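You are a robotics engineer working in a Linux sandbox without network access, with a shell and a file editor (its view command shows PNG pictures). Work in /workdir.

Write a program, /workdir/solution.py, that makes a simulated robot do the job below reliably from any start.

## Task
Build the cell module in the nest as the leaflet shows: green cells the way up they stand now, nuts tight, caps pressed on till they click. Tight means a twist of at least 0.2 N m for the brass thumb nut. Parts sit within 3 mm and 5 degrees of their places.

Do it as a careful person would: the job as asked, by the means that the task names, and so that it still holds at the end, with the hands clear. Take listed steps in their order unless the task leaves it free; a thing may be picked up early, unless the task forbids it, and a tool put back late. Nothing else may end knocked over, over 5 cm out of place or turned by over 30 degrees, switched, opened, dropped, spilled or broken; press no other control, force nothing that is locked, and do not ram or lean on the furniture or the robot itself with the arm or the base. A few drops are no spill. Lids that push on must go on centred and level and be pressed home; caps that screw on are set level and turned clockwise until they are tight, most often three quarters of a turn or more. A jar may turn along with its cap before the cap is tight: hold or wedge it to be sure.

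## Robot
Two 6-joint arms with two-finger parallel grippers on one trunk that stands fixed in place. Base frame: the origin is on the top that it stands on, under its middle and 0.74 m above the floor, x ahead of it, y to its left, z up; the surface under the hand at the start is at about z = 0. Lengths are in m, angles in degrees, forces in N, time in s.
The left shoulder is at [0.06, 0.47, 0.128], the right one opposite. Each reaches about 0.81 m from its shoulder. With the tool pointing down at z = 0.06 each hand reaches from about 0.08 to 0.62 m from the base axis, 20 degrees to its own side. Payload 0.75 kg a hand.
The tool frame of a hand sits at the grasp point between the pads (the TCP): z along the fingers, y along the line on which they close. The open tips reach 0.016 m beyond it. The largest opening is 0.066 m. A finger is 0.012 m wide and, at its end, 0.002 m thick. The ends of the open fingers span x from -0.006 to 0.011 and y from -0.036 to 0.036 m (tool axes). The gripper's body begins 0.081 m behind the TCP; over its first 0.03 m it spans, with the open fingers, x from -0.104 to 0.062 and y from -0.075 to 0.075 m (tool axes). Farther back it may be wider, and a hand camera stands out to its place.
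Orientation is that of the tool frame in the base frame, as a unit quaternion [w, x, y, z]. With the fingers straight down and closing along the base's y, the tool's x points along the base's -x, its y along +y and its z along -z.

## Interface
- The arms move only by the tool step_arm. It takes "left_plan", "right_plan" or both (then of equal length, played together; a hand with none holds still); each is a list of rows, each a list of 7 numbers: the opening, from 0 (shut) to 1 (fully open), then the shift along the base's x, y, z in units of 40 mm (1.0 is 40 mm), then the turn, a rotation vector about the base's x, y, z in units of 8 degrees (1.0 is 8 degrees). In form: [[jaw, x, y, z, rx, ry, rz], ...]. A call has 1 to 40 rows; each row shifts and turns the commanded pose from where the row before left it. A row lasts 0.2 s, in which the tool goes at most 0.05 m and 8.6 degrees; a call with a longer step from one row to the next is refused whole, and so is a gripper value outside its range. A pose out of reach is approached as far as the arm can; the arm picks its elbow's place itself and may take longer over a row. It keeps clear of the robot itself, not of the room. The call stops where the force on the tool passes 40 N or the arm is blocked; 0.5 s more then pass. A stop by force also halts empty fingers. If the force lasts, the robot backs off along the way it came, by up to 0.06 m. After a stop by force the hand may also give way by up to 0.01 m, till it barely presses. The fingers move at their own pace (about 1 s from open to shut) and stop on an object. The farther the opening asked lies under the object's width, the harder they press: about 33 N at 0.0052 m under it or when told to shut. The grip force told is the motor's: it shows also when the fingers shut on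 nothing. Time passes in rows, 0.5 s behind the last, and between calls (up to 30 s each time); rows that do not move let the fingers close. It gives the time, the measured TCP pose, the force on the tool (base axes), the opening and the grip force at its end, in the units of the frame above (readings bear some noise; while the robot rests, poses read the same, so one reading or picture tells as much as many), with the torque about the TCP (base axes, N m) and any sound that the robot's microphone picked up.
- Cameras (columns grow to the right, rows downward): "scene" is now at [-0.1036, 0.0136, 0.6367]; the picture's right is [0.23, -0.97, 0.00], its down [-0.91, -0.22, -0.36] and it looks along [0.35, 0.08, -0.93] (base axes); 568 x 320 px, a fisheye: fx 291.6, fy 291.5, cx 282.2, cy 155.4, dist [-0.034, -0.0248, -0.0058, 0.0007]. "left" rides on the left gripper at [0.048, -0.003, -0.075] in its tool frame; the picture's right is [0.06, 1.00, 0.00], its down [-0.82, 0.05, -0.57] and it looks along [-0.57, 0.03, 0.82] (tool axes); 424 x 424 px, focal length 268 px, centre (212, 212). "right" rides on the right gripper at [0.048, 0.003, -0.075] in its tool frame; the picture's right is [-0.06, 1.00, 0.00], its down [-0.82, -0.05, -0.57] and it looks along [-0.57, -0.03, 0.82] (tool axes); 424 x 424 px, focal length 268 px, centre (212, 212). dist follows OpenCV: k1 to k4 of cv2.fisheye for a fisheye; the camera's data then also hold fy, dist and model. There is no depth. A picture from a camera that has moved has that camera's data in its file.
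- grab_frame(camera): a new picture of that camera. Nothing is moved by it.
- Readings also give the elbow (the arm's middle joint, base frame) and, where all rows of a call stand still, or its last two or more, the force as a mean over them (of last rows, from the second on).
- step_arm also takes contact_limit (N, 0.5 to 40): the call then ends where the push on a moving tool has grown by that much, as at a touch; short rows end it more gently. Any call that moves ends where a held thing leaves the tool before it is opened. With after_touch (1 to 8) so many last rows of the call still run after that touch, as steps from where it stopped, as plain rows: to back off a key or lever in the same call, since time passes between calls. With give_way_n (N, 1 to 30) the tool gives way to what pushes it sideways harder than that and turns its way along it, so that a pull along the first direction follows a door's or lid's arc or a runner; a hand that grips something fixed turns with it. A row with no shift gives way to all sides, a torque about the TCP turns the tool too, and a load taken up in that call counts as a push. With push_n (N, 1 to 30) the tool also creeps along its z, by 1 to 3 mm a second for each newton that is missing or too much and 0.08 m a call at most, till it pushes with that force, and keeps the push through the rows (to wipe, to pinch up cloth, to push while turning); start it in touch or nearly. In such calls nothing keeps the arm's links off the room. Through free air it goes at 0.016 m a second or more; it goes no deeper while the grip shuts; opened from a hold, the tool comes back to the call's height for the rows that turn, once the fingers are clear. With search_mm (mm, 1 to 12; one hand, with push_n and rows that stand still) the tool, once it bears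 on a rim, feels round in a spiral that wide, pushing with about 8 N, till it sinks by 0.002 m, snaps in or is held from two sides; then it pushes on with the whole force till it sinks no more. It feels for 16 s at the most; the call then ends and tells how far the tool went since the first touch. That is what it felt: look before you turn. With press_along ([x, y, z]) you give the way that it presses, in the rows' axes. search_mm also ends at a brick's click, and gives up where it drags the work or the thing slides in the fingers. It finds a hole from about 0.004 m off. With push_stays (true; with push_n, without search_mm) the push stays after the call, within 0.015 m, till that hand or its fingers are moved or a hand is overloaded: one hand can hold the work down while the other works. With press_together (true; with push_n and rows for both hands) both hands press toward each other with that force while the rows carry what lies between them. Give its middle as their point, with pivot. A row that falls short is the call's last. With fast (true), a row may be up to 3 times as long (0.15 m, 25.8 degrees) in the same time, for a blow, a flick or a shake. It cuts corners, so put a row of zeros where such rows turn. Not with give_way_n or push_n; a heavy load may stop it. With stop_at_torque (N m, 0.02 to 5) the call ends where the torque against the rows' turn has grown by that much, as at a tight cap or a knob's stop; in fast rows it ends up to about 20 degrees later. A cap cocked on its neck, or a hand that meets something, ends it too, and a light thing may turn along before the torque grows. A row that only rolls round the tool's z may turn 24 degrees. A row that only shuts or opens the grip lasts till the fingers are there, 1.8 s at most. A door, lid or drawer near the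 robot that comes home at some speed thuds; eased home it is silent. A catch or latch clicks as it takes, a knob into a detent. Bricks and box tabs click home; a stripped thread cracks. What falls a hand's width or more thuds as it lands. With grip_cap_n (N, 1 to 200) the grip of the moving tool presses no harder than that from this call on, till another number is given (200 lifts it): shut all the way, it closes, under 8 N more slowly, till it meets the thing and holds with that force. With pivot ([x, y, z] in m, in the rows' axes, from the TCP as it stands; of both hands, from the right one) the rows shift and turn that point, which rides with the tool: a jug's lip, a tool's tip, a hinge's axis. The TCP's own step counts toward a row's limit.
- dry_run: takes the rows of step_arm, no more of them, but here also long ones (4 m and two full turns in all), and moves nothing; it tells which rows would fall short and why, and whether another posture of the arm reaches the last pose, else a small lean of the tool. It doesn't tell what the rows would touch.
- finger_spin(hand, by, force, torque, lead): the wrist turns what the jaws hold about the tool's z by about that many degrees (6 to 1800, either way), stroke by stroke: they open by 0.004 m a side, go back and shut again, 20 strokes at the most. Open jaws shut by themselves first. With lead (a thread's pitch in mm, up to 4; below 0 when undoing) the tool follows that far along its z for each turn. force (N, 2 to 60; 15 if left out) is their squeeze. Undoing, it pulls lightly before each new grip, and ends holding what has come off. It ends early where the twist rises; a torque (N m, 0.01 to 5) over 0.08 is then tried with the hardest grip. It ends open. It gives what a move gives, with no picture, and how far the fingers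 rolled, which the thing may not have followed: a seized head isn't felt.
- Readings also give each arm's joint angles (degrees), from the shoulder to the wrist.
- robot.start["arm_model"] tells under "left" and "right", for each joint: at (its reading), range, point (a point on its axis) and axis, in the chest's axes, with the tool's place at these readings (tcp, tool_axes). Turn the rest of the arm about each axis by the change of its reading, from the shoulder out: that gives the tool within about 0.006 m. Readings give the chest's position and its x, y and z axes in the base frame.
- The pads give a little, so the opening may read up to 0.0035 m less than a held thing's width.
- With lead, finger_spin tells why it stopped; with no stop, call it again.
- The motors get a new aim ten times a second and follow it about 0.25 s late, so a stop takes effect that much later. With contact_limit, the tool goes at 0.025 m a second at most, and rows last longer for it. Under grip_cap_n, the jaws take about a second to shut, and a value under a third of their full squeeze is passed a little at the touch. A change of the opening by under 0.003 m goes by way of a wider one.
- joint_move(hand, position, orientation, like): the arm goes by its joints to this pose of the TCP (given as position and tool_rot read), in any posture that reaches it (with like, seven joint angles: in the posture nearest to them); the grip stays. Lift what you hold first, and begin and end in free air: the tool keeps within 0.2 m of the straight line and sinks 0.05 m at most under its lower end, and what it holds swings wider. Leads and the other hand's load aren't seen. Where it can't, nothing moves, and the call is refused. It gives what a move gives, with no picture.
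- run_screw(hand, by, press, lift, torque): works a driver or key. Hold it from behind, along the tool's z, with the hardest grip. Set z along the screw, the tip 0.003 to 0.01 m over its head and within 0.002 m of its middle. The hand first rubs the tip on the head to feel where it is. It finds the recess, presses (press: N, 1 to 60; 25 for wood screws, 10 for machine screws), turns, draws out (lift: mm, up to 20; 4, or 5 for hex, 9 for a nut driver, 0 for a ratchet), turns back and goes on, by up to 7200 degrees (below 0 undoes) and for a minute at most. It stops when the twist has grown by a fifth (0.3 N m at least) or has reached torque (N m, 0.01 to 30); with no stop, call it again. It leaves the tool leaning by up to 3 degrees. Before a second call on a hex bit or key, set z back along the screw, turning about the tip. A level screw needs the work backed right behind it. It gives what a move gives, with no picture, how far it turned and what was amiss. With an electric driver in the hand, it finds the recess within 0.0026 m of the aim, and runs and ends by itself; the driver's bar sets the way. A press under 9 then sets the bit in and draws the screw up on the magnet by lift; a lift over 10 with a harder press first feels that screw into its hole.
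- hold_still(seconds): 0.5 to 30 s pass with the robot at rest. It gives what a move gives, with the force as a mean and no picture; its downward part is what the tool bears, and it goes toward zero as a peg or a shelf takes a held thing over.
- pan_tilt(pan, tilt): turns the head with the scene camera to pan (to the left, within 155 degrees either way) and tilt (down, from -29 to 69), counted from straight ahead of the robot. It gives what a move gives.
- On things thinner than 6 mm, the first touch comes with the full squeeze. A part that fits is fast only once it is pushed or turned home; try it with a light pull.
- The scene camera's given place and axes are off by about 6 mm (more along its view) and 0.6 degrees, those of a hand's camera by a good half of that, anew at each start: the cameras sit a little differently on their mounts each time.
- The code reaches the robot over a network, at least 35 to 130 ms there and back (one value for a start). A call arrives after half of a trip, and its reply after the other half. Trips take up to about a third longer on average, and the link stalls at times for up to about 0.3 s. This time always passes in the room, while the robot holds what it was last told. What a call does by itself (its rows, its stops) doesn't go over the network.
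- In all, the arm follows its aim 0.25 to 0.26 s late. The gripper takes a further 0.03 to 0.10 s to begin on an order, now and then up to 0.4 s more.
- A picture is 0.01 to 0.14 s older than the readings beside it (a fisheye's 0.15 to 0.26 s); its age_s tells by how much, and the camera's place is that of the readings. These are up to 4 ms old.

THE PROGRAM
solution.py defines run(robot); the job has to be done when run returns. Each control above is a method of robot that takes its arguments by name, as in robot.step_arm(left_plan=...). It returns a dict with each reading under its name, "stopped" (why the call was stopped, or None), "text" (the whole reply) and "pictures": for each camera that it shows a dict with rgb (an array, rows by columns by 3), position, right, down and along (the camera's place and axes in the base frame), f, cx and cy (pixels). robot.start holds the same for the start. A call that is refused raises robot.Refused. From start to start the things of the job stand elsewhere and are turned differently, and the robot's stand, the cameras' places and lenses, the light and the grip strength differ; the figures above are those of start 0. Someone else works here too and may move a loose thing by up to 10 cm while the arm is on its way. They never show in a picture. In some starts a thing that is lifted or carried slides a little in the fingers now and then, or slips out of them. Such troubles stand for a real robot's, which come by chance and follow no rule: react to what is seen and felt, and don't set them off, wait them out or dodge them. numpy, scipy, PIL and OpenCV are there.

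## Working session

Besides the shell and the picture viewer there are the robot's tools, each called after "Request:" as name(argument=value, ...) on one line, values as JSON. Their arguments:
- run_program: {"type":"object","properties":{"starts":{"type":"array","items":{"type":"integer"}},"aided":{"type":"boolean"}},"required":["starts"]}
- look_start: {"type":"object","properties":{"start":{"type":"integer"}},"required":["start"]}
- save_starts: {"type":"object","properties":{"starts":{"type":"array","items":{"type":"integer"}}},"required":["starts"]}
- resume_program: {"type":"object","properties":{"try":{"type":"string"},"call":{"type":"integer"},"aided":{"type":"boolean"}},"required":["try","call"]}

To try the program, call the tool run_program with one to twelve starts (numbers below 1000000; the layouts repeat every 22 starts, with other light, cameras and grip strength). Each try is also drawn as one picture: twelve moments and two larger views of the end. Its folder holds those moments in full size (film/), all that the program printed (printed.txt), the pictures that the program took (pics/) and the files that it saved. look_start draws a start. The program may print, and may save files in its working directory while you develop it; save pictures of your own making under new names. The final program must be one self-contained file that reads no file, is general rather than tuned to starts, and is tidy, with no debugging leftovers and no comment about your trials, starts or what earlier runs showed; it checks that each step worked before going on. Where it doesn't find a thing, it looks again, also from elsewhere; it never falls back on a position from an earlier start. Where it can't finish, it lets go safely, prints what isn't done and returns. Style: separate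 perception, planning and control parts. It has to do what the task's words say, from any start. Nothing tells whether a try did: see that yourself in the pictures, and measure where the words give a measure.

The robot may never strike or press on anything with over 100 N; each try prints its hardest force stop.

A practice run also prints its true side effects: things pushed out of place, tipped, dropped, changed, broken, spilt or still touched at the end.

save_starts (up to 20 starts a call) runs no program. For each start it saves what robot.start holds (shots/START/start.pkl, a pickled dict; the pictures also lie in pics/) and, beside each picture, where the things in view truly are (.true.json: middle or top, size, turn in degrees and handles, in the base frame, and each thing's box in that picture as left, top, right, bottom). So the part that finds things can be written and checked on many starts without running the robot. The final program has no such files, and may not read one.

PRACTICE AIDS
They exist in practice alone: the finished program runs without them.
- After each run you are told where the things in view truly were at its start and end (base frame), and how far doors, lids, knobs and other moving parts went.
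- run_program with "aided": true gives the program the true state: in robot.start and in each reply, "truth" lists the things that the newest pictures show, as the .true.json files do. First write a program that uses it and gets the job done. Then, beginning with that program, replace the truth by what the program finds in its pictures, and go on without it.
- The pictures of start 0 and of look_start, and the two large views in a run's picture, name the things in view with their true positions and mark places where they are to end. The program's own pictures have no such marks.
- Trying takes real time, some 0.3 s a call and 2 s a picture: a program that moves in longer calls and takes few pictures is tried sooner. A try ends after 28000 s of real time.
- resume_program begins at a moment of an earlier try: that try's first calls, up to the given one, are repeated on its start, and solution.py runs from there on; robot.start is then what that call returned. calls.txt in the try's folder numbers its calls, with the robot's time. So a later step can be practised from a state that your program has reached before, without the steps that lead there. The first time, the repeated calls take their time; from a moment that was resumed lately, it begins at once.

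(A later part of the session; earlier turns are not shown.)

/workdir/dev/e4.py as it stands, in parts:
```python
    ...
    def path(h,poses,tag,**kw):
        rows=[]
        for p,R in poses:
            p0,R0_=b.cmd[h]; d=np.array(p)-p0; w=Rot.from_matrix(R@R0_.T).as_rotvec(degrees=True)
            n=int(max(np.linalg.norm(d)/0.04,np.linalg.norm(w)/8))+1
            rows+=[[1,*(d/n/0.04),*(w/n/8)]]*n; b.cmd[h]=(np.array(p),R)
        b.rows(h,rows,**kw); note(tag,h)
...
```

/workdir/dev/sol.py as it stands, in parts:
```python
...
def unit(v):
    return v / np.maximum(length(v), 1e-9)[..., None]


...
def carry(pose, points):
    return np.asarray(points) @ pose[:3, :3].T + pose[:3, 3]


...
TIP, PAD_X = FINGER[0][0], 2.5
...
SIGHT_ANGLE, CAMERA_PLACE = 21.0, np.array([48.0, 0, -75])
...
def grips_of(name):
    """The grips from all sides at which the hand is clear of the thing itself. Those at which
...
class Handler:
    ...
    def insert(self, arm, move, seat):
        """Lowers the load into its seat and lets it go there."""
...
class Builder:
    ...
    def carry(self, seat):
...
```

```bash
cd /workdir; cat src/45_planning.py
```

```text
# ======================================================================================
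# Planning: clearances, grips and ways
# ======================================================================================

# Grades of room round the fingers: their gap to the thing, their margin to others, the cost.
ROOM = ((7.0, 4.5, 0.0), (4.5, 3.0, 0.7), (2.5, 1.5, 3.0))
BODY_MARGIN, BODY_CLEARANCE, TIP_CLEARANCE = 10.5, 4.0, 1.2
HOVER_RISE, HOVER_CLEARANCE = 45.0, 18.0
HOP_COST = 5.0
LEG_SHIFT, LEG_TURN = 32.0, 6.0
SIGHT_ANGLE, CAMERA_PLACE = 21.0, np.array([48.0, 0, -75])

# The robot keeps a hand out of about these balls on its stand's axis: height and radius.
STAND_BALLS = ((0, 132), (167, 32))


def finger_points(heights, spacing):
    """Points round both fingers at these tool z, and the side (1 or -1) of each."""
    sections = np.array([(z, *xs, *ys) for z, xs, ys in FINGER[::-1]])
    points = []
    for z in heights:
        x0, x1, y0, y1 = (np.interp(z, sections[:, 0], column) for column in sections.T[1:])
        xs, ys = (np.linspace(a, b, 1 + math.ceil((b - a) / spacing)) for a, b in ((x0, x1), (y0, y1)))
        points += [(x, y, z) for x in xs for y in ys if x in (x0, x1) or y in (y0, y1)]
    return np.vstack([points, np.multiply(points, (1, -1, 1))]), np.repeat([1, -1], len(points))


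TIP_POINTS = finger_points((16, 13, 10, 6, 1, -5, -12, -20, -28), 6.5)
ROOT_POINTS = finger_points((-40, -52, -64), 15.0)
PALM_POINTS = surface(PALM, 17.0)
FOREARM_POINTS = surface(FOREARM_SHAPE.solids, 25.0)


def opened(fingers, openings):
    points, sides = fingers
    return points + np.multiply.outer(np.multiply.outer(openings, sides / 2), Y)


def hand_points(opening):
    return np.vstack([opened(TIP_POINTS, opening), opened(ROOT_POINTS, opening), PALM_POINTS])


def fingertips_at(point, axes):
    """The tool pose that has the middle of the fingertips at a point."""
    return frame(point, axes) @ frame((-PAD_X, 0, -TIP))


@functools.cache
def hand_tree(opening):
    return KDTree(hand_points(opening))


def stand_gap(model, tools, opening):
    """For some tool poses, how far the hand is outside the room that is kept free round its stand."""
    gaps = []
    for z, radius in STAND_BALLS:
        middles = np.einsum("ni,nij->nj", (*model.shoulder[:2], z) - tools[:, :3, 3], tools[:, :3, :3])
        gaps.append(hand_tree(opening).query(middles, distance_upper_bound=radius + 30)[0] - radius)
    return np.min(gaps, axis=0)


def hovering(pose, points, terrain):
    """The pose raised until the points are well clear of everything."""
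    return shifted(pose, Z * max(HOVER_RISE, HOVER_CLEARANCE - terrain.clearance(pose, points, BODY_MARGIN)))


class Grips:
    """Ways to hold a thing: tool poses in its frame, with the width between the pads, a cost,
    and by how much the line of closing may slope."""

    def __init__(self, tools, widths, costs, slopes):
        self.tools, self.widths, self.costs, self.slopes = map(np.array, (tools, widths, costs, slopes))


def pinches(name):
    """Where a thing may be pinched: the point, the line of closing, the width, how far the
    fingertips reach beyond the point, and a cost."""
    if name == "cell":
        return [(z * Z, Y, 2 * CELL_RADIUS, beyond, cost) for z, beyond, cost in
                ((56, 9, 0), (59, 6, 0.5), (59, 4, 3), (45, 6, 2), (33, 6, 2), (12, 6, 3), (33, 3, 5))]
    if name == "nut":
        return [(z * Z, Y, 2 * NUT_RADIUS, beyond, cost) for z, beyond, cost in ((9, 5, 0), (10, 3.5, 1.5), (9, 2, 4))]
    if name.endswith("cap"):
        return [(z * Z, Y, 2 * CAP_RADIUS, beyond, cost) for z, beyond, cost in ((11, 6, 0), (12, 3.5, 0.7), (7, 3.5, 1))]
    if name == "carrier":
        return (slab_pinches((0, -12, 12, -28, 28, -50, 50), CARRIER_WIDE, ((23, 7, 0),))
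                + edge_pinches((0,), CARRIER_WIDE, CARRIER_TOP))
    if name == "plate":
        return (slab_pinches((0, -12, 12, -28, 28, -50, 50, -75, 75), CARRIER_WIDE, ((6, 3.5, 0), (7.5, 3, 1), (4, 3.5, 1)))
                + edge_pinches((0, -40, 40), CARRIER_WIDE, PLATE_TOP))
    posts = [(POST_X * X + z * Z, turn(Z * yaw) @ Y, 2 * POST_RADIUS, beyond, cost + abs(math.sin(math.radians(yaw))))
             for yaw in range(0, 360, 15) for z, beyond, cost in ((17.5, 4.5, 0), (19, 3.5, 0.7))]
    return (posts + slab_pinches((8, -30, 30), BAR_WIDE, ((2.5, 3, 3), (1, 2, 4)))
            + edge_pinches((8, -30, 30), BAR_WIDE, BAR_TOP))


def slab_pinches(xs, wide, depths):
    return [(x * X + z * Z, side * Y, wide, beyond, cost + abs(x) / 12)
            for x in xs for side in (-1, 1) for z, beyond, cost in depths]


def edge_pinches(xs, wide, thick):
    """Pinches across the thickness of a slab, for when it stands on a long edge."""
    return [(np.array([x, edge * (wide / 2 - 4), thick / 2]), side * Z, thick, 4, 4 + abs(x) / 12)
            for x in xs for edge in (-1, 1) for side in (-1, 1)]


@functools.cache
def grips_of(name):
    """The grips from all sides at which the hand is clear of the thing itself. Those at which
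    the fingers would catch on it if they came a little too low cost more, and so do those at
    which the camera sees a nut end on, and cannot tell its tilt."""
    own, grips = Obstacles([make(name, np.eye(4))]), []
    for point, closing, width, beyond, cost in pinches(name):
        fingers = opened(TIP_POINTS, width + 2)
        body = np.vstack([opened(ROOT_POINTS, width + 7), PALM_POINTS])
        across = -Y * np.sign(point[1]) if closing[2] else -Z
        for spin in np.arange(-40, 41, 20) if closing[2] else np.arange(-180, 180, 7.5 if name in ROUND else 10):
            approach = turn(closing * spin) @ across
            tool = frame(point, np.column_stack([np.cross(closing, approach), closing, approach]))
            tool = tool @ frame((0 if name == "nut" else -PAD_X, 0, beyond - TIP))
            if own.gaps(carry(tool, fingers), 3).min() > 0.3 and own.gaps(carry(tool, body), 9).min() > 8:
                catching = own.gaps(carry(tool, fingers) + 3 * across, 3).min() < 0.3
                end_on = name == "nut" and abs(unit(carry(tool, CAMERA_PLACE) - point)[2]) > 0.95
                grips.append((tool, width, cost + 2 * catching + 3 * end_on, 48 if closing[2] else 33))
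    return Grips(*zip(*grips))


def likenesses(name, pose):
    """The poses in which a thing looks and fits the same as in this one."""
    if name in ROUND:
        across = np.cross(Z, pose[:3, 2])
        spin = yaw_of(across @ pose[:3, :3]) if length(across) > 0.05 else 0
        return np.array([pose @ level(0, 0, 0, spin + yaw) for yaw in range(0, 360, 15)])
    return np.array([pose @ level(0, 0, 0, yaw) for yaw in ((0,) if name.endswith("bar") else (0, 180))])


def posture_cost(model, tools, rises, opening=FULL_OPENING):
    """How awkward some tool poses are for an arm that must also hover above them."""
    above = tools.copy()
    above[:, 2, 3] += rises
    joints = model.joints(above)
    costs = (2.5 * ramp(joints[:, 2], 70, 28) ** 2 + ramp(joints[:, 4], 45, 15) + ramp(joints[:, 4], 105, 122)
             + (joints[:, 3] / 110) ** 2 + (joints[:, 5] / 190) ** 4)
    gaps = np.min([stand_gap(model, poses, opening) for poses in (tools, (tools + above) / 2, above)], axis=0)
    costs += np.where(gaps > -14, 12 * ramp(gaps, 16, -14) ** 1.5, np.inf)
    for pose in model.shunned:
        alike = np.einsum("nij,ij->n", tools[:, :3, :3], pose[:3, :3]) > 1 + 2 * math.cos(math.radians(25))
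        costs += 2.5 * (alike & (length(tools[:, :2, 3] - pose[:2, 3]) < 50))
    steady = np.abs(joints - model.joints(tools)).max(1) < 45
    return np.where(model.reaches(tools) & model.reaches(above) & steady, costs, np.inf)


class Site:
    """A thing's pose, and for each arm and grip what it costs to hold the thing there."""

    def __init__(self, name, poses, grips, others, models, most_lean=82):
        self.poses, self.grips = poses, grips
        tools = poses[:, None] @ grips.tools
        lean, roll = angle_between(tools[..., :3, 2], -Z), np.abs(angle_between(tools[..., :3, 1], Z) - 90)
        usable = (lean < most_lean) & (roll < grips.slopes)
        usable[usable] = np.any([model.reaches(tools[usable]) for model in models], axis=0)
        self.gaps, costs = np.zeros(usable.shape), np.full((len(models), *usable.shape), np.inf)
        if usable.any():
            terrain = Terrain(others, poses[0, :3, 3])
            widths = np.broadcast_to(grips.widths, usable.shape)[usable]
            self.gaps[usable], room, rises = self.room(terrain, tools[usable], widths)
            rises = np.maximum(rises, hovering(poses[0], SHAPES[name].points, terrain)[2, 3] - poses[0, 2, 3])
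            common = room + (lean[usable] / 40) ** 2 + np.minimum(roll[usable] / 8, 2.2) ** 2
            opening = min(round(np.median(widths)) + 14, FULL_OPENING)
            for number, model in enumerate(models):
                costs[number][usable] = common + posture_cost(model, tools[usable], rises, opening)
        self.best, self.costs = costs.argmin(1), costs.min(1) + grips.costs / 2

    @staticmethod
    def room(terrain, tools, widths):
        """For each tool pose: the fingers' gap, the cost of the room there, and the rise to hover."""
        body = np.minimum(terrain.clearance(tools, PALM_POINTS, BODY_MARGIN),
                          terrain.clearance(tools, opened(ROOT_POINTS, widths + 8), BODY_MARGIN))
        gaps, costs = np.zeros(len(tools)), np.full(len(tools), np.inf)
        for gap, margin, cost in ROOM:
            rest = np.flatnonzero(np.isinf(costs) & (body > BODY_CLEARANCE))
            fingers = opened(TIP_POINTS, np.minimum(widths[rest] + 2 * gap, FULL_OPENING))
            free = rest[terrain.clearance(tools[rest], fingers, margin) > TIP_CLEARANCE]
            gaps[free], costs[free] = gap, cost
        lowest = np.minimum(body, terrain.clearance(tools, opened(TIP_POINTS, widths + 8), BODY_MARGIN))
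        return gaps, costs + ramp(body, 20, BODY_CLEARANCE), np.maximum(HOVER_RISE, HOVER_CLEARANCE - lowest)

    def choice(self, arm, grip):
        """The likeness of the pose that suits an arm and a grip, and the fingers' opening there."""
        best = self.best[arm, grip]
        return self.poses[best], min(self.grips.widths[grip] + 2 * self.gaps[best, grip], FULL_OPENING)


class Move:
    """One carry of a thing, from a site to another, and the cost of the route that it begins."""

    def __init__(self, thing, source, target, cost, final):
        costs = source.costs + target.costs
        self.arm, grip = np.unravel_index(costs.argmin(), costs.shape)
        self.thing, self.cost, self.final = thing, cost, final
        self.grip, self.width = source.grips.tools[grip], source.grips.widths[grip]
        self.start, self.opening = source.choice(self.arm, grip)
        self.end, self.release = target.choice(self.arm, grip)


def cheapest(plans):
    return min((plan for plan in plans if plan.cost < np.inf), key=lambda plan: plan.cost, default=None)


def free_spots(things, radius, count):
    """Places on the bench with room for a thing, the most central first."""
    terrain = Terrain(things)
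    room = cv2.distanceTransform((terrain.heights == 0).astype(np.uint8), cv2.DIST_L2, 5) * terrain.chart.step
    places = terrain.chart.points(0)
    within = (places[..., 0] > 50 + radius / 2) & (places[..., 0] < 440) & (np.abs(places[..., 1] + 50) < 330)
    scores = np.minimum(room - radius, 45) / 45 - length((places - (170, 0, 0)) * (0.7, 1, 1)) / 350 + 2
    found = peaks(np.where(within & (room > radius + 12), scores, 0)[None], terrain.chart, 0, 75)
    return [np.array([x, y, 0]) for _, _, x, y in found[:count]]


def resting_poses(thing, others):
    """Poses in which a thing can be put down on the bench for a new grip. A flat thing that has
    to be turned over may be let go on an edge, from where it tips onto its underside."""
    ways_up = [np.eye(3)]
    if thing.tilt > 45:
        ways_up.append(thing.resting_axes)
        if thing.name in ROUND:
            ways_up.append(on_its_side(0))
        else:
            ways_up += [turn(axis * tilt) for axis in (X, -X, Y, -Y) for tilt in (35, 52)]
    ways_up = [turn(Z * yaw) @ axes for axes in ways_up
               for yaw in range(0, 360, 360 if thing.name in ROUND and abs(axes[2, 2]) > 0.99 else 45)]
    radius = length((thing.shape.corners - thing.shape.centre) * (1, 1, thing.tilt > 45)).max()
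    spots = free_spots(others, radius, max(3, 40 // (len(ways_up) + 3)))
    return [thing.laid(spot, axes).pose for spot in spots for axes in ways_up]


def plan_rest(load, others, model):
    """The pose in which an arm best puts down its load, and the fingers' opening there. A load
    that has slid up between the fingers is let go a little above the bench."""
    thing = load.thing
    grips, stable = Grips([inverse(load.in_hand)], [load.opening + 1], [0], [60]), resting_poses(thing, others)
    as_held = [thing.laid(pose[:3, 3] * (1, 1, 0), thing.pose[:3, :3]).pose for pose in stable]
    for poses, height in ((stable, 0), (stable, 3), (as_held, 0), (stable, 7), (as_held, 7), (as_held, 18)):
        sites = [Site(thing.name, likenesses(thing.name, shifted(pose, Z * height)), grips, others, [model])
                 for pose in poses]
        usable = [site for site in sites if site.costs.min() < np.inf]
        if usable:
            return min(usable, key=lambda site: site.costs.min()).choice(0, 0)
    return None


def plan_move(bench, things, goal, models, to_come=()):
    """The first carry of the cheapest route that takes one of the things to the goal, if need be
    by way of the bench. Without a goal, it ends upright on the bench, clear also of the things to
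    come. Hops that leave a thing the same way up cost more each time, so that they come to an end."""
    name, grips = things[0].name, grips_of(things[0].name)

    def site(pose, others, **options):
        return Site(name, likenesses(name, pose), grips, others, models, **options)

    def best_move(targets, remaining):
        costs = np.array([target.costs.ravel() for target in targets])
        routes = np.array([(costs + source.costs.ravel()).min(1) + remaining for source in sources])
        first, second = np.unravel_index(routes.argmin(), routes.shape)
        return Move(things[first], sources[first], targets[second], routes.min(), targets[second] in seats)

    sources = [site(thing.pose, bench.without(thing)) for thing in things]
    if min(source.costs.min() for source in sources) == np.inf:
        return None
    seats = [] if goal is None else [site(goal, bench.without(things[0]), most_lean=52 if name == "cell" else 36)]
    moves = [best_move(seats, 0)] if seats else []
    if not moves or moves[0].cost > 1.6 * HOP_COST:
        awkward = max(things, key=lambda thing: thing.tilt)
        others = [*bench.without(awkward), *to_come]
        stops = [site(pose, others) for pose in resting_poses(awkward, [*bench.things, *to_come])]
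        same_way_up = np.array([abs(angle_between(stop.poses[0, :3, 2], Z) - awkward.tilt) < 20 for stop in stops])
        moves += [best_move(stops, remaining_costs(stops, seats) + 1.5 * bench.hops[name] * same_way_up)] if stops else []
    return cheapest(moves)


def remaining_costs(stops, seats):
    """For each stop on the bench, the cost of getting the thing upright and from there into its seat."""
    tilts = np.array([angle_between(stop.poses[0, :3, 2], Z) for stop in stops])
    costs, tipping = np.array([stop.costs.ravel() for stop in stops]), (tilts > 1) & (tilts < 60)
    remaining = np.where(tilts < 60, tilts / 15, np.inf)
    for seat in seats:
        remaining = HOP_COST + np.where(tipping, remaining + 1, (costs + seat.costs.ravel()).min(1))
    for _ in range(2):
        onward = (costs + (costs + remaining[:, None]).min(0)).min(1) + HOP_COST
        remaining = np.where(tipping, remaining, np.minimum(remaining, onward))
    return remaining


class Shove:
    """A straight stroke of the shut fingertips that slides a thing to where it can be gripped."""

    def __init__(self, thing, arm, start, end, cost):
        self.thing, self.arm, self.start, self.end, self.cost = thing, arm, start, end, cost


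def plan_shove(thing, others, models, distance):
    """The best shove by a distance, for a thing that lies too close to others for any grip."""
    around, everything = Terrain(others, thing.centre), Terrain([*others, thing], thing.centre)
    contact = np.append(thing.centre[:2], min(thing.centre[2] + 5, thing.corners[:, 2].max() - 4))
    stances = [tool_axes(*angles) for angles in itertools.product(range(0, 360, 30), (-20, 0, 20, 35), (-20, 0, 20))]
    skin, shut, shoves = surface(thing.shape.solids, 3.0), np.zeros(len(stances)), []
    for way in spokes(48):
        slid = np.linspace(shifted(thing.pose, 6 * way), shifted(thing.pose, distance * way), 40)
        if around.clearance(slid, skin, 0).min() < -3:
            continue
        behind = contact - np.arange(0, 70, 2)[:, None] * way
        tips = behind[np.argmax(Obstacles([thing]).gaps(behind) > 9)] + np.linspace(0, distance + 6, 8)[:, None] * way
        strokes = np.array([[fingertips_at(tip, axes) for axes in stances] for tip in tips])
        common = (Site(thing.name, likenesses(thing.name, slid[-1]), grips_of(thing.name), others, models).costs.min()
                  + Site.room(everything, strokes[0], shut)[1] + angle_between(strokes[0, :, :3, 2], -Z) / 18
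                  + np.max([Site.room(around, tools, shut)[1] for tools in strokes[1:]], axis=0))
        for number, model in enumerate(models):
            costs = common + sum(posture_cost(model, tools, HOVER_RISE) for tools in strokes[[0, -1]])
            shoves.append(Shove(thing, number, *strokes[[0, -1], costs.argmin()], costs.min()))
    return cheapest(shoves)


def plan_reach(point, models):
    """The arm and the tool pose that best reach straight down to a point."""
    tools = np.array([frame(point, tool_axes(heading)) for heading in range(0, 360, 15)])
    costs = np.array([posture_cost(model, tools, HOVER_RISE) for model in models])
    arm, best = np.unravel_index(costs.argmin(), costs.shape)
    return arm, tools[best]


def plan_look(place, sights, things, models):
    """The arm and the tool pose from which a hand camera best sees a place, past its fingers.
    Each sight is a heading, a tilt from the vertical, a distance and a cost. None if none will do."""
    terrain, obstacles, options = Terrain(things), Obstacles(things), []
    for (heading, tilt, distance, cost), (number, model) in itertools.product(sights, enumerate(models)):
        eye = place - distance * tool_axes(heading, tilt)[:, 2]
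        tool = frame(eye, tool_axes(heading, tilt - SIGHT_ANGLE)) @ frame(-model.mount[:3, 3])
        if terrain.clearance(tool, hand_points(FULL_OPENING), BODY_MARGIN) > HOVER_CLEARANCE:
            cost += posture_cost(model, tool[None], 10)[0] + 3 * obstacles.hide(eye, place[None])[0]
            options.append((cost, number, tool))
    cost, number, tool = min(options, key=lambda option: option[0], default=(np.inf, 0, None))
    return (number, tool) if cost < np.inf else None


def sights_round(heading, distance):
    return [(heading + aside, tilt, distance, abs(aside) / 60 + abs(tilt - 28) / 30)
            for aside in range(-40, 41, 20) for tilt in (-15, 5, 18, 28)]


def sights_of_end(outward):
    """Sights of a face that looks along this direction."""
    sights = [(heading, tilt, distance) for heading in yaw_of(-outward) + np.arange(0, 360, 30)
              for tilt in (15, 35, 50, 62) for distance in (150, 190, 240)]
    return [(*sight, 4 + 600 * tool_axes(*sight[:2])[:, 2] @ outward / sight[2]) for sight in sights]


def joint_leg(model, start, end):
    """Joint angles from start (left out) to end, in steps that fit into rows."""
    poses = [model.nominal(start + share * (end - start)) for share in np.linspace(0, 1, 7)]
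    steps = np.array([step_between(a, b) for a, b in zip(poses, poses[1:])])
    count = max(1, math.ceil(6 * max(length(steps[:, :3]).max() / LEG_SHIFT, length(steps[:, 3:]).max() / LEG_TURN)))
    return np.linspace(start, end, count + 1)[1:]


def raised(model, joints, rise):
    """The joints with the tool higher: straight up if that is in reach, else by the shoulder."""
    pose = model.tool(joints)
    if model.reaches(shifted(pose, Z * rise)) and rise < 120:
        return model.joints(shifted(pose, Z * rise))
    radius = max(250, length(pose[:2, 3] - model.shoulder[:2]))
    return joints - np.eye(6)[1] * min(math.degrees(rise / radius), joints[1] - JOINT_LOW[1] - 5)


def plan_way(model, start, end, terrain, points):
    """Legs of joint angles on which the points (in the tool's frame) and the forearm pass
    over the terrain, as low as they can; None if there is no such way."""
    if np.isnan(end).any():
        return None
    lowest = [carry(model.tool(joints), points)[:, 2].min() for joints in (start, end)]
    near = length(model.tool(start)[:2, 3] - model.tool(end)[:2, 3]) < 60
    for height in (0 if near else 80, 100, 125, 160, 200, 270, 350):
        stops = [start, *(raised(model, joints, height - low) if height > low + 2 else joints
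                          for joints, low in zip((start, end), lowest)), end]
        across = np.linspace(stops[1], stops[2], 3 * len(joint_leg(model, stops[1], stops[2])) + 1)
        tools, forearms = np.array([(model.tool(joints), model.links(joints)[1]) for joints in across]).swapaxes(0, 1)
        if (terrain.clearance(tools, points, BODY_MARGIN).min() > 11
                and terrain.clearance(forearms, FOREARM_POINTS, 2 * BODY_MARGIN).min() > 11):
            return [joint_leg(model, a, b) for a, b in zip(stops, stops[1:]) if a is not b]
    return None
```

```bash
cd /workdir; cat src/48_seats.py src/60_handling.py
```

```text
# ======================================================================================
# Planning: the module as the leaflet shows it
# ======================================================================================


class Seat:
    """A place in the module: the part's pose in the frame of what bears it, the height above that
    pose at which it first meets something, the height at which it is let go, by how much it may
    stand proud after that, and how far to the side it may seem to be when it is let go."""

    def __init__(self, name, bearer, pose, mouth, release=0.0, proud=4.2, play=7.0):
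        self.name, self.bearer, self.pose = name, bearer, pose
        self.mouth, self.release, self.proud, self.play = mouth, release, proud, play

    def goal(self, bench):
        return bench.named(self.bearer)[0].pose @ self.pose

    def holds(self, bench, thing):
        misses = thing.corners - thing.at(like_pose(thing, self.goal(bench), thing.pose)).corners
        return (thing.name == self.name and length(misses[:, :2]).max() < 4
                and misses[:, 2].mean() < self.proud and np.ptp(misses[:, 2]) < 5)


PLATE_Z, BAR_Z = STUD_SHOULDER, STUD_SHOULDER + PLATE_TOP
BAR_X, NUT_Z, CAP_Z = STUD_X - BAR_STUD_X, BAR_Z + BAR_TOP, BAR_Z + POST_FOOT
SEATS = [Seat("carrier", "nest", level(0, 0, NEST_FLOOR), NEST_TOP - NEST_FLOOR),
         *(Seat("cell", "carrier", level(x, y, POCKET_FLOOR), CARRIER_TOP - POCKET_FLOOR, 15, 6) for x, y in POCKETS),
         Seat("plate", "carrier", level(0, 0, PLATE_Z), STUD_TOP - PLATE_Z),
         Seat("copper bar", "carrier", level(-BAR_X, 0, BAR_Z, 180), STUD_TOP - BAR_Z),
         Seat("aluminium bar", "carrier", level(BAR_X, 0, BAR_Z), STUD_TOP - BAR_Z),
         *(Seat("nut", "carrier", level(x, 0, NUT_Z), STUD_TOP - NUT_Z, 7.5, 12.5, 3) for x in (-STUD_X, STUD_X)),
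         Seat("black cap", "carrier", level(-BAR_X - POST_X, 0, CAP_Z), POST_TOP - POST_FOOT, 0, 4.5),
         Seat("red cap", "carrier", level(BAR_X + POST_X, 0, CAP_Z), POST_TOP - POST_FOOT, 0, 4.5)]


def like_pose(thing, goal, like):
    """The pose that is as good as the goal for a thing, and is turned most like a given one."""
    if thing.name in ROUND:
        upright = turn_onto(like[:3, 2], goal[:3, 2]) @ like[:3, :3]
        return frame(goal[:3, 3], upright)
    return min(likenesses(thing.name, goal), key=lambda pose: length(step_between(pose, like)))


def reaching_over(thing, others, margin=0.0, depth=0.0):
    """Those of the others that reach over a thing, or at most so deep into it."""
    terrain, found = Terrain([thing], thing.centre), []
    for other in others:
        points = carry(other.pose, other.shape.points)
        heights = terrain.height(points, margin)
        if ((heights > 0) & (points[:, 2] > heights - depth)).any():
            found.append(other)
    return found


def topmost(thing, bench):
    """The thing itself or, if others lie on it, the one that has to be taken off first."""
    pile = [thing]
    while above := reaching_over(pile[-1], [other for other in bench.loose() if other not in pile]):
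        pile.append(above[0])
    return pile[-1]


def finished_module(bench):
    carrier = make("carrier", SEATS[0].goal(bench))
    return [carrier, *(make(seat.name, carrier.pose @ seat.pose) for seat in SEATS[1:])]


def hemmed_in(bench, models):
    """The loose parts that would be hard to grip once the module stands in the nest."""
    fixed = bench.without(*bench.loose()) + finished_module(bench)
    return [thing for thing in bench.loose() if thing.name != "carrier"
            and Site(thing.name, likenesses(thing.name, thing.pose), grips_of(thing.name), fixed, models).costs.min() > 5]


def plan_clearing(bench, things, models):
    """A carry that takes the first of the things that can be moved to a free place."""
    moves = (plan_move(bench, [topmost(thing, bench)], None, models, finished_module(bench)) for thing in things)
    return next(filter(None, moves), None)


def plan_for_seat(bench, seat, models):
    """The next carry towards filling a seat or, if no grip will do, a shove. It may clear away what
    would be hemmed in, or what lies in the seat, on the part, or too close beside it."""
    part = make(seat.name, seat.goal(bench))
    blockers = reaching_over(part, bench.loose(), 1.5, 2 * part.shape.centre[2] + 2)
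    wanted = blockers or bench.loose(seat.name)
    ready = [thing for thing in wanted
             if thing.name == seat.name and topmost(thing, bench) is thing and set(blockers) <= {thing}]
    gaps = {thing: Obstacles(wanted).gaps(thing.corners, 40).min() for thing in bench.loose() if thing not in ready}
    goal, neighbours = shifted(part.pose, Z * seat.release), sorted((thing for thing in gaps if gaps[thing] < 40), key=gaps.get)
    shoves = (plan_shove(wanted[0], bench.without(wanted[0]), models, distance) for distance in (40, 20, 80, 130))
    return (not bench.module and plan_clearing(bench, hemmed_in(bench, models), models)
            or ready and plan_move(bench, ready, goal, models)
            or plan_clearing(bench, neighbours, models)
            or plan_move(bench, wanted[:1], None if blockers else goal, models)
            or next(filter(None, shoves), None))


# ======================================================================================
# Control: handling things
# ======================================================================================

PARKED = (260, 470, 260, 0, 0, 0)
TOUCH = 16
NUT_OPENING, STROKE, MOST_STROKES = 37.0, 316.0, 16
CLICK = "snap"

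# How far short of a seat each try aims: a load that bears on a rim slides away from the shoulder.
AIMS_SHORT = (0.3, 1.0, -1.0, 2.0)

# The twist that is read at a tight nut: 0.2 N m and the friction of the wrist, with a wide margin
# and, for a weak grip that keeps slipping short of that, with a narrow one.
TIGHT, JUST_TIGHT = 0.42, 0.30


def mirrored(side, x, y, z, heading, pitch, roll):
    return frame((x, side * y, z), tool_axes(side * heading, pitch, side * roll))


class Handler:
    """Takes things up, carries them and puts them down, and checks each step in the pictures."""

    def __init__(self, rig, bench):
        self.rig, self.bench, self.aim = rig, bench, None

    def shun_last_aim(self):
        if self.aim:
            model, pose = self.aim
            model.shunned.append(pose)
        self.aim = None

    def surroundings(self, arm):
        return self.bench.without(arm.load and arm.load.thing)

    def go(self, arm, pose):
        """Takes an arm through free air to a pose."""
        arm.collect()
        arm.correction = np.eye(4)
        legs = plan_way(arm.model, arm.joints, arm.joints_for(pose), Terrain(self.surroundings(arm)), arm.points())
        if legs is None:
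            raise Setback("there is no free way for the arm")
        if arm.follow(legs)["stopped"]:
            raise Setback("the arm was stopped on its way")

    def park(self, arm):
        parked = mirrored(arm.model.side, *PARKED)
        if length(step_between(arm.pose, parked)) > 30:
            self.go(arm, parked)

    def travel(self, arm, pose):
        """The same as go, once the other arm is out of the way."""
        self.park(self.rig.other(arm))
        self.aim = arm.model, pose
        self.go(arm, pose)

    def hover(self, arm, pose, opening=None):
        return hovering(pose, arm.points(opening), Terrain(self.surroundings(arm), pose[:3, 3]))

    @staticmethod
    def lift(arm, height):
        """Takes a hand straight up or, at the end of its reach, up by the shoulder."""
        above = shifted(arm.pose, Z * height)
        if np.isfinite(arm.joints_for(above)).all():
            arm.glide(above)
        else:
            arm.follow([joint_leg(arm.model, arm.joints, raised(arm.model, arm.joints, height))])
        arm.collect()

    def rise(self, arm):
        self.lift(arm, self.hover(arm, arm.pose)[2, 3] - arm.pose[2, 3])

    def free(self, arm):
        """Empties a hand, whatever it was doing, and takes it up into free air."""
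        if not arm.load and arm.jaw == 0:
            arm.set_fingers(arm.opening + 10)
        if Terrain(self.surroundings(arm), arm.pose[:3, 3]).clearance(arm.pose, arm.points(), BODY_MARGIN) < 12:
            self.rise(arm)
        if arm.load:
            resting = plan_rest(arm.load, self.surroundings(arm), arm.model)
            if resting is None:
                raise Setback(f"there is no room to put the {arm.load.thing.name} down")
            self.set_down(arm, *resting)

    def pick(self, move):
        arm, thing = self.rig.arms[move.arm], move.thing
        thing.pose = move.start
        arm.jaw = min(1.0, (move.opening + 10) / FULL_OPENING)
        above = self.hover(arm, thing.pose @ move.grip, move.opening)
        height = above[2, 3] - (thing.pose @ move.grip)[2, 3]
        self.travel(arm, shifted(above, -0.6 * height * above[:3, 2] * (1, 1, 0)))
        self.confirm(arm, thing)
        grasp = thing.pose @ move.grip
        arm.jaw = move.opening / FULL_OPENING
        for up, stride in ((height, 14), (min(height - 10, 24), 14), (5, 10), (0, 10)):
            if arm.glide(shifted(grasp, Z * up), stride)["stopped"]:
                raise Setback(f"the hand met something on its way to the {thing.name}", thing)
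        if not self.pinch(arm, move.width, move.opening):
            arm.glide(shifted(grasp, 3 * (thing.pose[:3, 2] if move.width == 2 * POST_RADIUS else Z)))
            if not self.pinch(arm, move.width, move.opening):
                raise Setback(f"the fingers missed the {thing.name}", thing)
        offset = inverse(arm.pose) @ grasp
        in_hand = frame(offset[:3, 3] * (1, 0, 1), turn(turn_vector(offset[:3, :3]) * Y)) @ inverse(move.grip)
        arm.load, self.rig.heard = Load(thing, in_hand, arm.opening), ""
        if thing.name == "cell" and thing.tilt > 15:
            self.bench.unsure.add(thing)
        self.rise(arm)
        return arm

    def shove(self, shove):
        """Slides a thing along, slowly and gently. It has to be looked for again after that."""
        arm = self.rig.arms[shove.arm]
        arm.jaw = 1.0
        self.travel(arm, self.hover(arm, shove.start))
        self.confirm(arm, shove.thing)
        arm.set_fingers(1)
        for pose in (shifted(shove.start, 12 * Z), shove.start, shove.end):
            if arm.glide(pose, 4, contact_limit=TOUCH)["stopped"]:
                break
        self.rise(arm)
        self.bench.forget(shove.thing)

    def confirm(self, arm, thing):
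        """Looks whether a loose thing and its neighbours are where they are thought to be."""
        views = [arm.look()]
        if not self.bench.confirm(thing, views):
            raise Setback(f"the {thing.name} is not where it was", thing)
        self.bench.forget_vanished(views)
        if self.bench.lost:
            raise Setback("things on the bench have moved")

    @staticmethod
    def pinch(arm, width, opening):
        """Shuts the fingers. If they do not stop at the width, they are opened again."""
        arm.set_fingers(0)
        holding = abs(arm.opening + 1.2 - width) < 3.2 and arm.opening > 0.6
        if not holding:
            arm.set_fingers(opening)
        return holding

    def look_at_module(self, arm):
        view = arm.look()
        self.bench.place_view(view)
        arm.correction = view.tool @ inverse(arm.model.tool(arm.joints))
        return view

    def sight(self, arm):
        """Looks at the thing in the hand and at the module below it."""
        load = arm.load
        load.in_hand, share = self.bench.find_held(self.look_at_module(arm), load.thing, load.in_hand)
        return share

    def bring(self, arm, pose, stride=14.0, **options):
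        """Glides until the load has a pose."""
        return arm.glide(pose @ inverse(arm.load.in_hand), stride, **options)

    def lower(self, arm, pose):
        """Lowers the load gently towards a pose, as far as it will go without being turned aside."""
        for again in range(4):
            height = arm.pose[2, 3]
            self.bring(arm, pose, 3, contact_limit=TOUCH)
            miss = step_between(pose, arm.load.thing.pose)
            if miss[2] < 3 or length(miss[:2]) > 3 or (again and height - arm.pose[2, 3] < 1):
                break

    def let_go(self, arm, opening):
        arm.load = None
        arm.set_fingers(opening)
        self.rise(arm)

    def set_down(self, arm, pose, opening):
        """Puts the load down on the bench. If it is let go aslant, it has to be looked for again."""
        thing = arm.load.thing
        self.travel(arm, self.hover(arm, pose @ inverse(arm.load.in_hand)))
        self.sight(arm)
        for up in (14, 5):
            self.bring(arm, shifted(pose, Z * up))
        self.lower(arm, shifted(pose, -Z))
        self.let_go(arm, opening)
        thing.pose = pose
        if 10 < thing.tilt < 60:
            self.bench.forget(thing)
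        else:
            self.confirm(arm, thing)

    def line_up(self, arm, goal, mouth):
        """Brings the load to just above its mouth, in line with the goal."""
        self.bring(arm, shifted(goal(), Z * (mouth + 14)))
        if self.sight(arm) < 0.2:
            raise Setback(f"the {arm.load.thing.name} has shifted in the fingers", arm.load.thing)
        for up in (8, 5.5, 4):
            self.bring(arm, shifted(goal(), Z * (mouth + up)))
            if length(step_between(goal(), arm.load.thing.pose)[:2]) < 0.8:
                break

    def insert(self, arm, move, seat):
        """Lowers the load into its seat and lets it go there."""
        thing, inward = arm.load.thing, unit((arm.model.shoulder - move.end[:3, 3]) * (1, 1, 0))

        def aim(short):
            return shifted(like_pose(thing, seat.goal(self.bench), move.end), short * inward)

        self.travel(arm, self.hover(arm, shifted(aim(0), Z * seat.mouth) @ inverse(arm.load.in_hand)))
        self.sight(arm)
        for goal in (functools.partial(aim, short) for short in AIMS_SHORT):
            self.line_up(arm, goal, seat.mouth)
            self.lower(arm, shifted(goal(), Z * (seat.release - 2)))
            self.sight(arm)
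            miss = step_between(goal(), thing.pose)
            if CLICK in self.rig.heard or (miss[2] < seat.release + 4.2 and length(miss[:2]) < seat.play):
                self.let_go(arm, move.release)
                return self.check(arm, thing, seat)
            self.lift(arm, seat.mouth + 20 - miss[2])
        raise Setback(f"the {thing.name} does not go into its seat", thing)

    def check(self, arm, thing, seat):
        """Looks whether a thing sits in its seat."""
        view, goal = self.look_at_module(arm), like_pose(thing, seat.goal(self.bench), thing.pose)
        score = self.bench.find_over(thing, goal, seat.mouth + 3, [view.between_fingers()], [view.fingers])
        if score < (0.45 if thing.name == "cell" else 0.27) or not seat.holds(self.bench, thing):
            raise Setback(f"the {thing.name} does not sit in its seat", thing)

    def reach_over(self, thing, opening):
        """Takes a hand, pointing straight down, to above a thing."""
        number, pose = plan_reach(thing.pose[:3, 3] + 25 * Z, self.rig.models)
        arm = self.rig.arms[number]
        arm.jaw = opening / FULL_OPENING
        self.travel(arm, self.hover(arm, pose))
        return arm

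    def tighten(self, nut, seat):
        """Runs a nut down its stud, stroke by stroke, until it bears the twist."""
        arm, needed = self.reach_over(nut, NUT_OPENING), TIGHT
        for _ in range(MOST_STROKES):
            arm.collect()
            arm.roll(-STROKE / 2 - arm.rolled, 22)
            self.check(arm, nut, seat)
            grip = frame(nut.pose[:3, 3] + Z * (HUB_TOP + TIP), turn_onto(arm.pose[:3, 2], -Z) @ arm.pose[:3, :3])
            for _ in range(3):
                if length(step_between(arm.pose, grip)[:3] * (1, 1, 0.5)) > 0.8:
                    arm.glide(grip)
            if not self.pinch(arm, 2 * NUT_RADIUS, NUT_OPENING):
                raise Setback("the fingers missed the nut", nut)
            if arm.roll(STROKE, 8, stop_at_torque=0.2)["stopped"]:
                if not self.wind_up(arm, needed):
                    needed = max(JUST_TIGHT, needed - 0.05)
                elif nut.pose[2, 3] - seat.goal(self.bench)[2, 3] < 6:
                    self.let_go(arm, NUT_OPENING)
                    return self.check(arm, nut, seat)
                else:
                    arm.roll(-STROKE / 2 - arm.rolled, 8)
            arm.set_fingers(NUT_OPENING)
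        raise Setback("the nut does not come tight", nut)

    @staticmethod
    def wind_up(arm, needed):
        """Turns the hand on by small steps while it holds the nut across its middle. Tells whether
        the twist got as high as needed."""
        for _ in range(10):
            if arm.opening < 2 * NUT_RADIUS - 3.5 or arm.rolled > STROKE / 2 + 10:
                break
            if arm.twist >= needed:
                return True
            arm.roll(2.5, 2.5)
        return False

    def press(self, cap, seat):
        """Presses on a cap with the shut fingertips until it clicks."""
        arm = self.reach_over(cap, 40)
        self.check(arm, cap, seat)
        top = fingertips_at(cap.pose[:3, 3] + CAP_TOP * Z, arm.pose[:3, :3])
        arm.set_fingers(0)
        for up in (16, 7, 3):
            arm.glide(shifted(top, Z * up))
        for force in (14, 20, 27):
            if CLICK not in self.rig.heard:
                arm.run([arm.command] * 8, push_n=force, press_along=[0, 0, -1])
        self.rise(arm)
        arm.set_fingers(40)
        self.check(arm, cap, seat)
        if CLICK not in self.rig.heard:
            raise Setback(f"the {cap.name} does not click", cap)
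```

```bash
cd /workdir; cat src/70_job.py; cat build.py; cat dev/s17.py
```

```text
# ======================================================================================
# Control: looking for things
# ======================================================================================

# Where the left hand looks from: x, y, z, heading, pitch and roll. The right hand mirrors it.
SURVEY = np.array([(220, 120, 270, 0, -30, 0), (240, 200, 190, -35, 5, 25), (340, 160, 160, -70, 25, -20),
                   (260, 130, 200, -95, 10, 20), (140, 200, 220, -90, -30, 0), (70, 190, 220, -100, -5, 0),
                   (130, 130, 230, -175, 0, 0), (220, 360, 270, -120, -30, 0), (380, 280, 270, -170, -30, 0),
                   (380, 40, 270, -170, -30, 0), (460, 200, 270, 90, -30, 0), (380, 440, 270, 150, -30, 0),
                   (400, 400, 270, 30, -10, 0)])
SURVEY_CHANGES = ((-30, -30, -30, 25, 10, 0), (20, 30, -20, -25, 10, 0), (0, 0, 0, 0, 0, 0))
HEAD_POSES = ((0, 62), (15, 56), (-15, 68))
FLOORS = (0, 18, 36, 54, 72)


class Scout:
    """Takes the cameras round the bench to find the things."""

    def __init__(self, rig, bench, handler):
        self.rig, self.bench, self.handler = rig, bench, handler
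        self.sweeps = [SURVEY + change for change in 3 * SURVEY_CHANGES]
        self.headings, self.last_lost = itertools.count(0, 37), {}

    def tour(self, arm, stations):
        """Looks from some stations high over the bench, of which nothing need be known."""
        views = []
        for station in stations:
            arm.swing(arm.model.joints(mirrored(arm.model.side, *station)))
            arm.set_fingers(FULL_OPENING)
            views.append(arm.look())
        arm.swing(arm.model.joints(mirrored(arm.model.side, *PARKED)))
        return views

    def survey(self, head_pose):
        """Finds the nest, calibrates the arms, and takes stock of the bench."""
        rig, bench = self.rig, self.bench
        for arm in rig.arms:
            self.tour(arm, [])
        overview = rig.look(*head_pose)
        if not bench.find_nest(overview):
            raise Setback("the nest is not in sight")
        views = [view for arm in rig.arms for view in self.tour(arm, SURVEY)]
        bench.calibrate(overview, views, rig.models)
        bench.find_leaflet([overview, *views])
        bench.take_first_stock(overview, views, rig.models)
        if bench.concord(views, rig.models) < 0.65:
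            raise Setback("the cameras do not agree with each other")
        bench.note_way_up(views)

    def look_from(self, number, pose):
        arm = self.rig.arms[number]
        arm.jaw = 1.0
        self.handler.travel(arm, pose)
        return arm.look()

    def look_round(self, place, distance):
        """Views of a place from four sides, which differ from one time to the next."""
        first = next(self.headings)
        looks = [plan_look(place, sights_round(first + heading, distance), self.bench.things, self.rig.models)
                 for heading in range(0, 360, 90)]
        return [self.look_from(*look) for look in sorted(filter(None, looks), key=lambda look: look[0])]

    def take_stock(self, views, area=BENCH):
        self.bench.forget_vanished(views)
        for floor in FLOORS:
            self.bench.take_stock(views, area, floor)

    def look_everywhere(self):
        if not self.sweeps:
            raise Setback(f"the {' and the '.join(self.bench.missing())} cannot be found")
        views, stations = [], self.sweeps.pop(0)
        for number, model in enumerate(self.rig.models):
            poses = [mirrored(model.side, *station) for station in stations]
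            views += [self.look_from(number, pose) for pose in poses if model.reaches(pose)]
        self.take_stock(views)

    def search(self, lost, seat):
        """Looks for a lost thing round its last place, and then farther and farther off."""
        bench, goal = self.bench, seat.goal(self.bench)
        self.last_lost[lost.name] = lost.at(lost.pose)
        at_seat = lost.name == seat.name and length((lost.pose - goal)[:2, 3]) < 20
        place = goal[:3, 3] if at_seat else lost.centre * (1, 1, 0) + 20 * Z
        for distance in (240, 330):
            if lost.name in bench.missing():
                views = self.look_round(place, distance)
                if at_seat and bench.find_over(lost, like_pose(lost, goal, lost.pose), seat.mouth + 3, views) > STOCK[lost.name][1]:
                    bench.add(lost)
                self.take_stock(views, Chart(place[:2] - 0.7 * distance, place[:2] + 0.7 * distance, 2.0))
        if lost.name in bench.missing():
            self.look_everywhere()

    def search_again(self, seat):
        if seat.name in self.last_lost:
            self.search(self.last_lost[seat.name], seat)
        else:
            self.look_everywhere()

    def check_round(self, part, seat):
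        """Looks from all sides whether a part sits in its seat."""
        goal = like_pose(part, seat.goal(self.bench), part.pose)
        score = self.bench.find_over(part, goal, seat.mouth + 3, self.look_round(goal[:3, 3], 240))
        if score < 0.27 or not seat.holds(self.bench, part):
            raise Setback(f"the {part.name} does not sit in its seat", part)

    def inspect(self, thing):
        """Looks at the ends of a round thing, the upper one first, until it is sure which is which."""
        outwards = sorted((thing.pose[:3, 2], -thing.pose[:3, 2]), key=lambda outward: -outward[2])
        for outward in outwards:
            if thing in self.bench.unsure and outward[2] > -0.5:
                end = thing.centre + outward * thing.shape.height / 2
                if look := plan_look(end, sights_of_end(outward), self.bench.things, self.rig.models):
                    views = [self.look_from(*look)]
                    if not self.bench.confirm(thing, views):
                        raise Setback(f"the {thing.name} is not where it was", thing)
                    self.bench.tell_ends(thing, views)


# ======================================================================================
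# Control: the job
# ======================================================================================

MOST_STEPS = 20


class Builder:
    """Fills the seats in their order. Each step starts from what is known of the bench, so after
    a setback the next step simply takes up the job as it then stands."""

    def __init__(self, robot):
        self.rig, self.bench = Rig(robot), Bench()
        self.handler = Handler(self.rig, self.bench)
        self.scout = Scout(self.rig, self.bench, self.handler)
        self.trouble = None

    def attempt(self, action, *arguments):
        """Tells whether an action went through without a setback."""
        try:
            action(*arguments)
            return True
        except Setback as setback:
            self.trouble = setback
        except (ArithmeticError, LookupError, ValueError) as error:
            self.trouble = Setback(f"a reckoning failed ({error})")
        self.handler.shun_last_aim()
        self.bench.forget(self.trouble.thing)
        return False

    def step(self, seat):
        """Does the next thing that a seat needs."""
        bench, handler = self.bench, self.handler
        for arm in self.rig.arms:
            handler.free(arm)
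        while bench.lost:
            self.scout.search(bench.lost.pop(), seat)
        if not bench.loose(seat.name):
            self.scout.search_again(seat)
        for part in bench.loose(seat.name):
            self.scout.inspect(part)
            if seat.holds(bench, part):
                return self.fasten(part, seat)
        self.carry(seat)

    def carry(self, seat):
        parts = self.bench.loose(seat.name)
        if not parts:
            raise Setback(f"the {seat.name} cannot be found")
        move = plan_for_seat(self.bench, seat, self.rig.models)
        if move is None:
            raise Setback(f"there is no way to grip the {seat.name}", parts[0])
        if isinstance(move, Shove):
            return self.handler.shove(move)
        arm = self.handler.pick(move)
        if move.final:
            self.handler.insert(arm, move, seat)
        else:
            self.bench.hops[move.thing.name] += 1
            self.handler.set_down(arm, move.end, move.release)

    def fasten(self, part, seat):
        if seat.name.endswith("bar"):
            self.scout.check_round(part, seat)
        if seat.name == "nut":
            self.handler.tighten(part, seat)
        if seat.name.endswith("cap") and CLICK not in self.rig.heard:
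            self.handler.press(part, seat)
        part.pose = seat.goal(self.bench)
        self.bench.module.append(part)
        self.bench.hops.clear()
        for model in self.rig.models:
            model.shunned.clear()

    def build(self):
        module, steps = self.bench.module, [0] * len(SEATS)
        if not any(self.attempt(self.scout.survey, head_pose) for head_pose in HEAD_POSES):
            return
        if self.bench.missing():
            self.attempt(self.scout.look_everywhere)
        while len(module) < len(SEATS) and steps[len(module)] < MOST_STEPS:
            steps[len(module)] += 1
            self.attempt(self.step, SEATS[len(module)])

    def withdraw(self):
        """Lets go of everything and takes the hands clear."""
        for arm in self.rig.arms:
            self.handler.free(arm)
            self.handler.park(arm)


def run(robot):
    builder = Builder(robot)
    builder.build()
    trouble, undone = builder.trouble, [seat.name for seat in SEATS[len(builder.bench.module):]]
    if not any(builder.attempt(builder.withdraw) for _ in range(3)):
        print(f"The hands could not be taken clear: {builder.trouble}.")
    print(f"Not fitted: {', '.join(undone)}. Last trouble: {trouble}." if undone else "The module is built.")
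import sys,glob,base64,zlib,pickle
parts=[open(f).read() for f in sorted(glob.glob('/workdir/src/[0-9]*.py'))]
src=''.join(parts).rstrip()+'\n'
open('/workdir/dev/sol.py','w').write(src)
extra=''.join('\n\n'+open('/workdir/dev/'+f).read() for f in sys.argv[1:] if f.endswith('.py'))
cp=[open(f,'rb').read() for f in sys.argv[1:] if f.endswith('.pkl')]
if extra: extra+='\nSTATES=[pickle.loads(s) for s in pickle.loads(zlib.decompress(base64.b64decode(%r)))]\n'%base64.b64encode(zlib.compress(pickle.dumps(cp)))
extra+=''.join(a+'\n' for a in sys.argv[1:] if '=' in a)
if 'lib' not in sys.argv: open('/workdir/solution.py','w').write(src+extra)
import glob,re,sys,collections,numpy as np
from scipy.spatial.transform import Rotation as Ro
S=collections.defaultdict(list)
for f in sorted(glob.glob('/workdir/runs/03[2-9]*/log.txt')+glob.glob('/workdir/runs/04*/log.txt')):
    cur=None
    for l in open(f):
        if ' PLAN ' in l and ' final ' in l:
            name=re.search(r'PLAN (.*) (left|right)',l)[1].split()[-1]; g=re.findall(r'\[([^\]]*)\]',l.split('grip')[1]); p,r=(np.array(x.split(),float) for x in g[:2])
            R=Ro.from_rotvec(r,degrees=True).as_matrix(); a=round(np.degrees(np.arctan2(R[2,0],-R[2,2]))/7.5)*7.5
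            cur=[name,a,0,f.split('/')[3].replace('start','')+l.split()[0],0]
        elif cur and ' sight ' in l: cur[2]+=1
        elif cur and ('DROPPED' in l or 'slipped' in l): cur=None
        elif cur and (' over ' in l or 'SETBACK' in l):
            if cur[2]: S[cur[0],cur[1]].append(((cur[2]-1)//2+('SETBACK' in l),cur[3]))
            cur=None
for k in sorted(S):
    v=S[k]; print(k,len(v),'retries',sum(x[0]>1 for x in v),[x for x in v if x[0]>1][-4:])
```

```bash
cd /workdir/dev; python s17.py; cat > /tmp/e1.py <<'E'
import sys; sys.path.insert(0,'/workdir/dev')
from sol import *
g=grips_of('cell')
seen=set()
for t,c in zip(g.tools,g.costs):
    R=t[:3,:3]; a=round(np.degrees(np.arctan2(R[2,0],-R[2,2]))/7.5)*7.5
    tip=carry(t,np.array([PAD_X,0,TIP-6]))
    if c<1.1 and 0<=a<=60:
        for z in (56,):
            print(a,c,np.round(tip,1),round(abs(unit(carry(t,CAMERA_PLACE)-z*Z)[2]),3))
E
python /tmp/e1.py
```

```text
('bar', -30.0) 6 retries 0 []
('bar', -22.5) 3 retries 0 []
('bar', -7.5) 9 retries 1 [(2, '033_34[373]')]
('bar', 0.0) 77 retries 4 [(3, '033_63[775]'), (2, '034_85[435]'), (3, '037_56[402]'), (3, '039_72[402]')]
('bar', 7.5) 12 retries 1 [(2, '032_23[397]')]
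('bar', 22.5) 1 retries 0 []
('bar', 30.0) 2 retries 0 []
('cap', -30.0) 6 retries 3 [(4, '034_17[714]'), (2, '036_46[696]'), (2, '039_68[616]')]
('cap', -22.5) 14 retries 1 [(5, '034_14[1268]')]
('cap', -15.0) 25 retries 4 [(5, '034_14[1313]'), (5, '034_14[1364]'), (5, '034_14[1414]'), (2, '039_79[749]')]
('cap', -7.5) 9 retries 0 []
('cap', 0.0) 49 retries 12 [(5, '034_14[1110]'), (5, '034_14[1164]'), (5, '034_14[1215]'), (5, '041_84[882]')]
('cap', 15.0) 6 retries 2 [(5, '034_14[1461]'), (2, '039_75[723]')]
('cap', 30.0) 6 retries 0 []
('carrier', -7.5) 6 retries 0 []
('carrier', 0.0) 38 retries 0 []
('carrier', 22.5) 14 retries 0 []
('cell', -37.5) 1 retries 0 []
('cell', -30.0) 23 retries 2 [(5, '033_63[198]'), (2, '033_63[298]')]
('cell', -22.5) 80 retries 4 [(3, '033_59[242]'), (2, '034_14[230]'), (2, '036_46[164]'), (3, '039_75[363]')]
('cell', -15.0) 118 retries 6 [(2, '037_53[324]'), (2, '037_55[300]'), (2, '037_66[284]'), (2, '041_91[204]')]
('cell', -7.5) 216 retries 5 [(2, '033_63[713]'), (2, '034_4[149]'), (2, '038_52[169]'), (2, '041_86[201]')]
('cell', 0.0) 221 retries 9 [(2, '039_79[277]'), (2, '039_79[374]'), (2, '039_79[408]'), (2, '041_84[324]')]
('cell', 7.5) 1 retries 0 []
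('cell', 15.0) 3 retries 1 [(3, '039_78[317]')]
('cell', 22.5) 2 retries 0 []
('cell', 30.0) 1 retries 1 [(5, '041_89[484]')]
('cell', 37.5) 8 retries 5 [(3, '041_82[418]'), (3, '041_87[403]'), (2, '041_91[408]'), (2, '041_93[370]')]
('cell', 45.0) 27 retries 2 [(2, '034_17[434]'), (2, '035_14[363]')]
('nut', -30.0) 1 retries 1 [(2, '039_64[438]')]
('nut', -22.5) 22 retries 2 [(5, '033_63[1041]'), (4, '039_67[434]')]
('nut', -15.0) 7 retries 0 []
('nut', -7.5) 28 retries 1 [(2, '032_33[493]')]
('nut', 0.0) 37 retries 6 [(5, '037_52[522]'), (2, '037_56[543]'), (4, '038_52[536]'), (2, '039_68[441]')]
('nut', 7.5) 4 retries 1 [(5, '037_70[573]')]
('nut', 15.0) 3 retries 2 [(4, '035_17[572]'), (3, '036_42[498]')]
('nut', 22.5) 4 retries 0 []
('nut', 30.0) 4 retries 0 []
('plate', -30.0) 3 retries 0 []
('plate', -22.5) 6 retries 2 [(2, '039_79[462]'), (2, '041_84[491]')]
('plate', -7.5) 28 retries 0 []
('plate', 0.0) 15 retries 0 []
('plate', 7.5) 1 retries 0 []
0.0 0.0 [ 0.  0. 53.] 0.874
7.5 0.0 [-0.4  0.  53. ] 0.93
15.0 0.0 [-0.8  0.  53.1] 0.97
22.5 0.0 [-1.1  0.  53.2] 0.994
30.0 0.0 [-1.5  0.  53.4] 1.0
37.5 0.0 [-1.8  0.  53.6] 0.989
45.0 0.0 [-2.1  0.  53.9] 0.961
52.5 0.0 [-2.4  0.  54.2] 0.917
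60.0 0.0 [-2.6  0.  54.5] 0.857
0.0 0.5 [ 0.  0. 59.] 0.888
7.5 0.5 [ 0.  0. 59.] 0.939
15.0 0.5 [ 0.  0. 59.] 0.975
22.5 0.5 [ 0.  0. 59.] 0.995
30.0 0.5 [ 0.  0. 59.] 1.0
37.5 0.5 [ 0.  0. 59.] 0.988
45.0 0.5 [ 0.  0. 59.] 0.96
52.5 0.5 [ 0.  0. 59.] 0.916
60.0 0.5 [ 0.  0. 59.] 0.858
```

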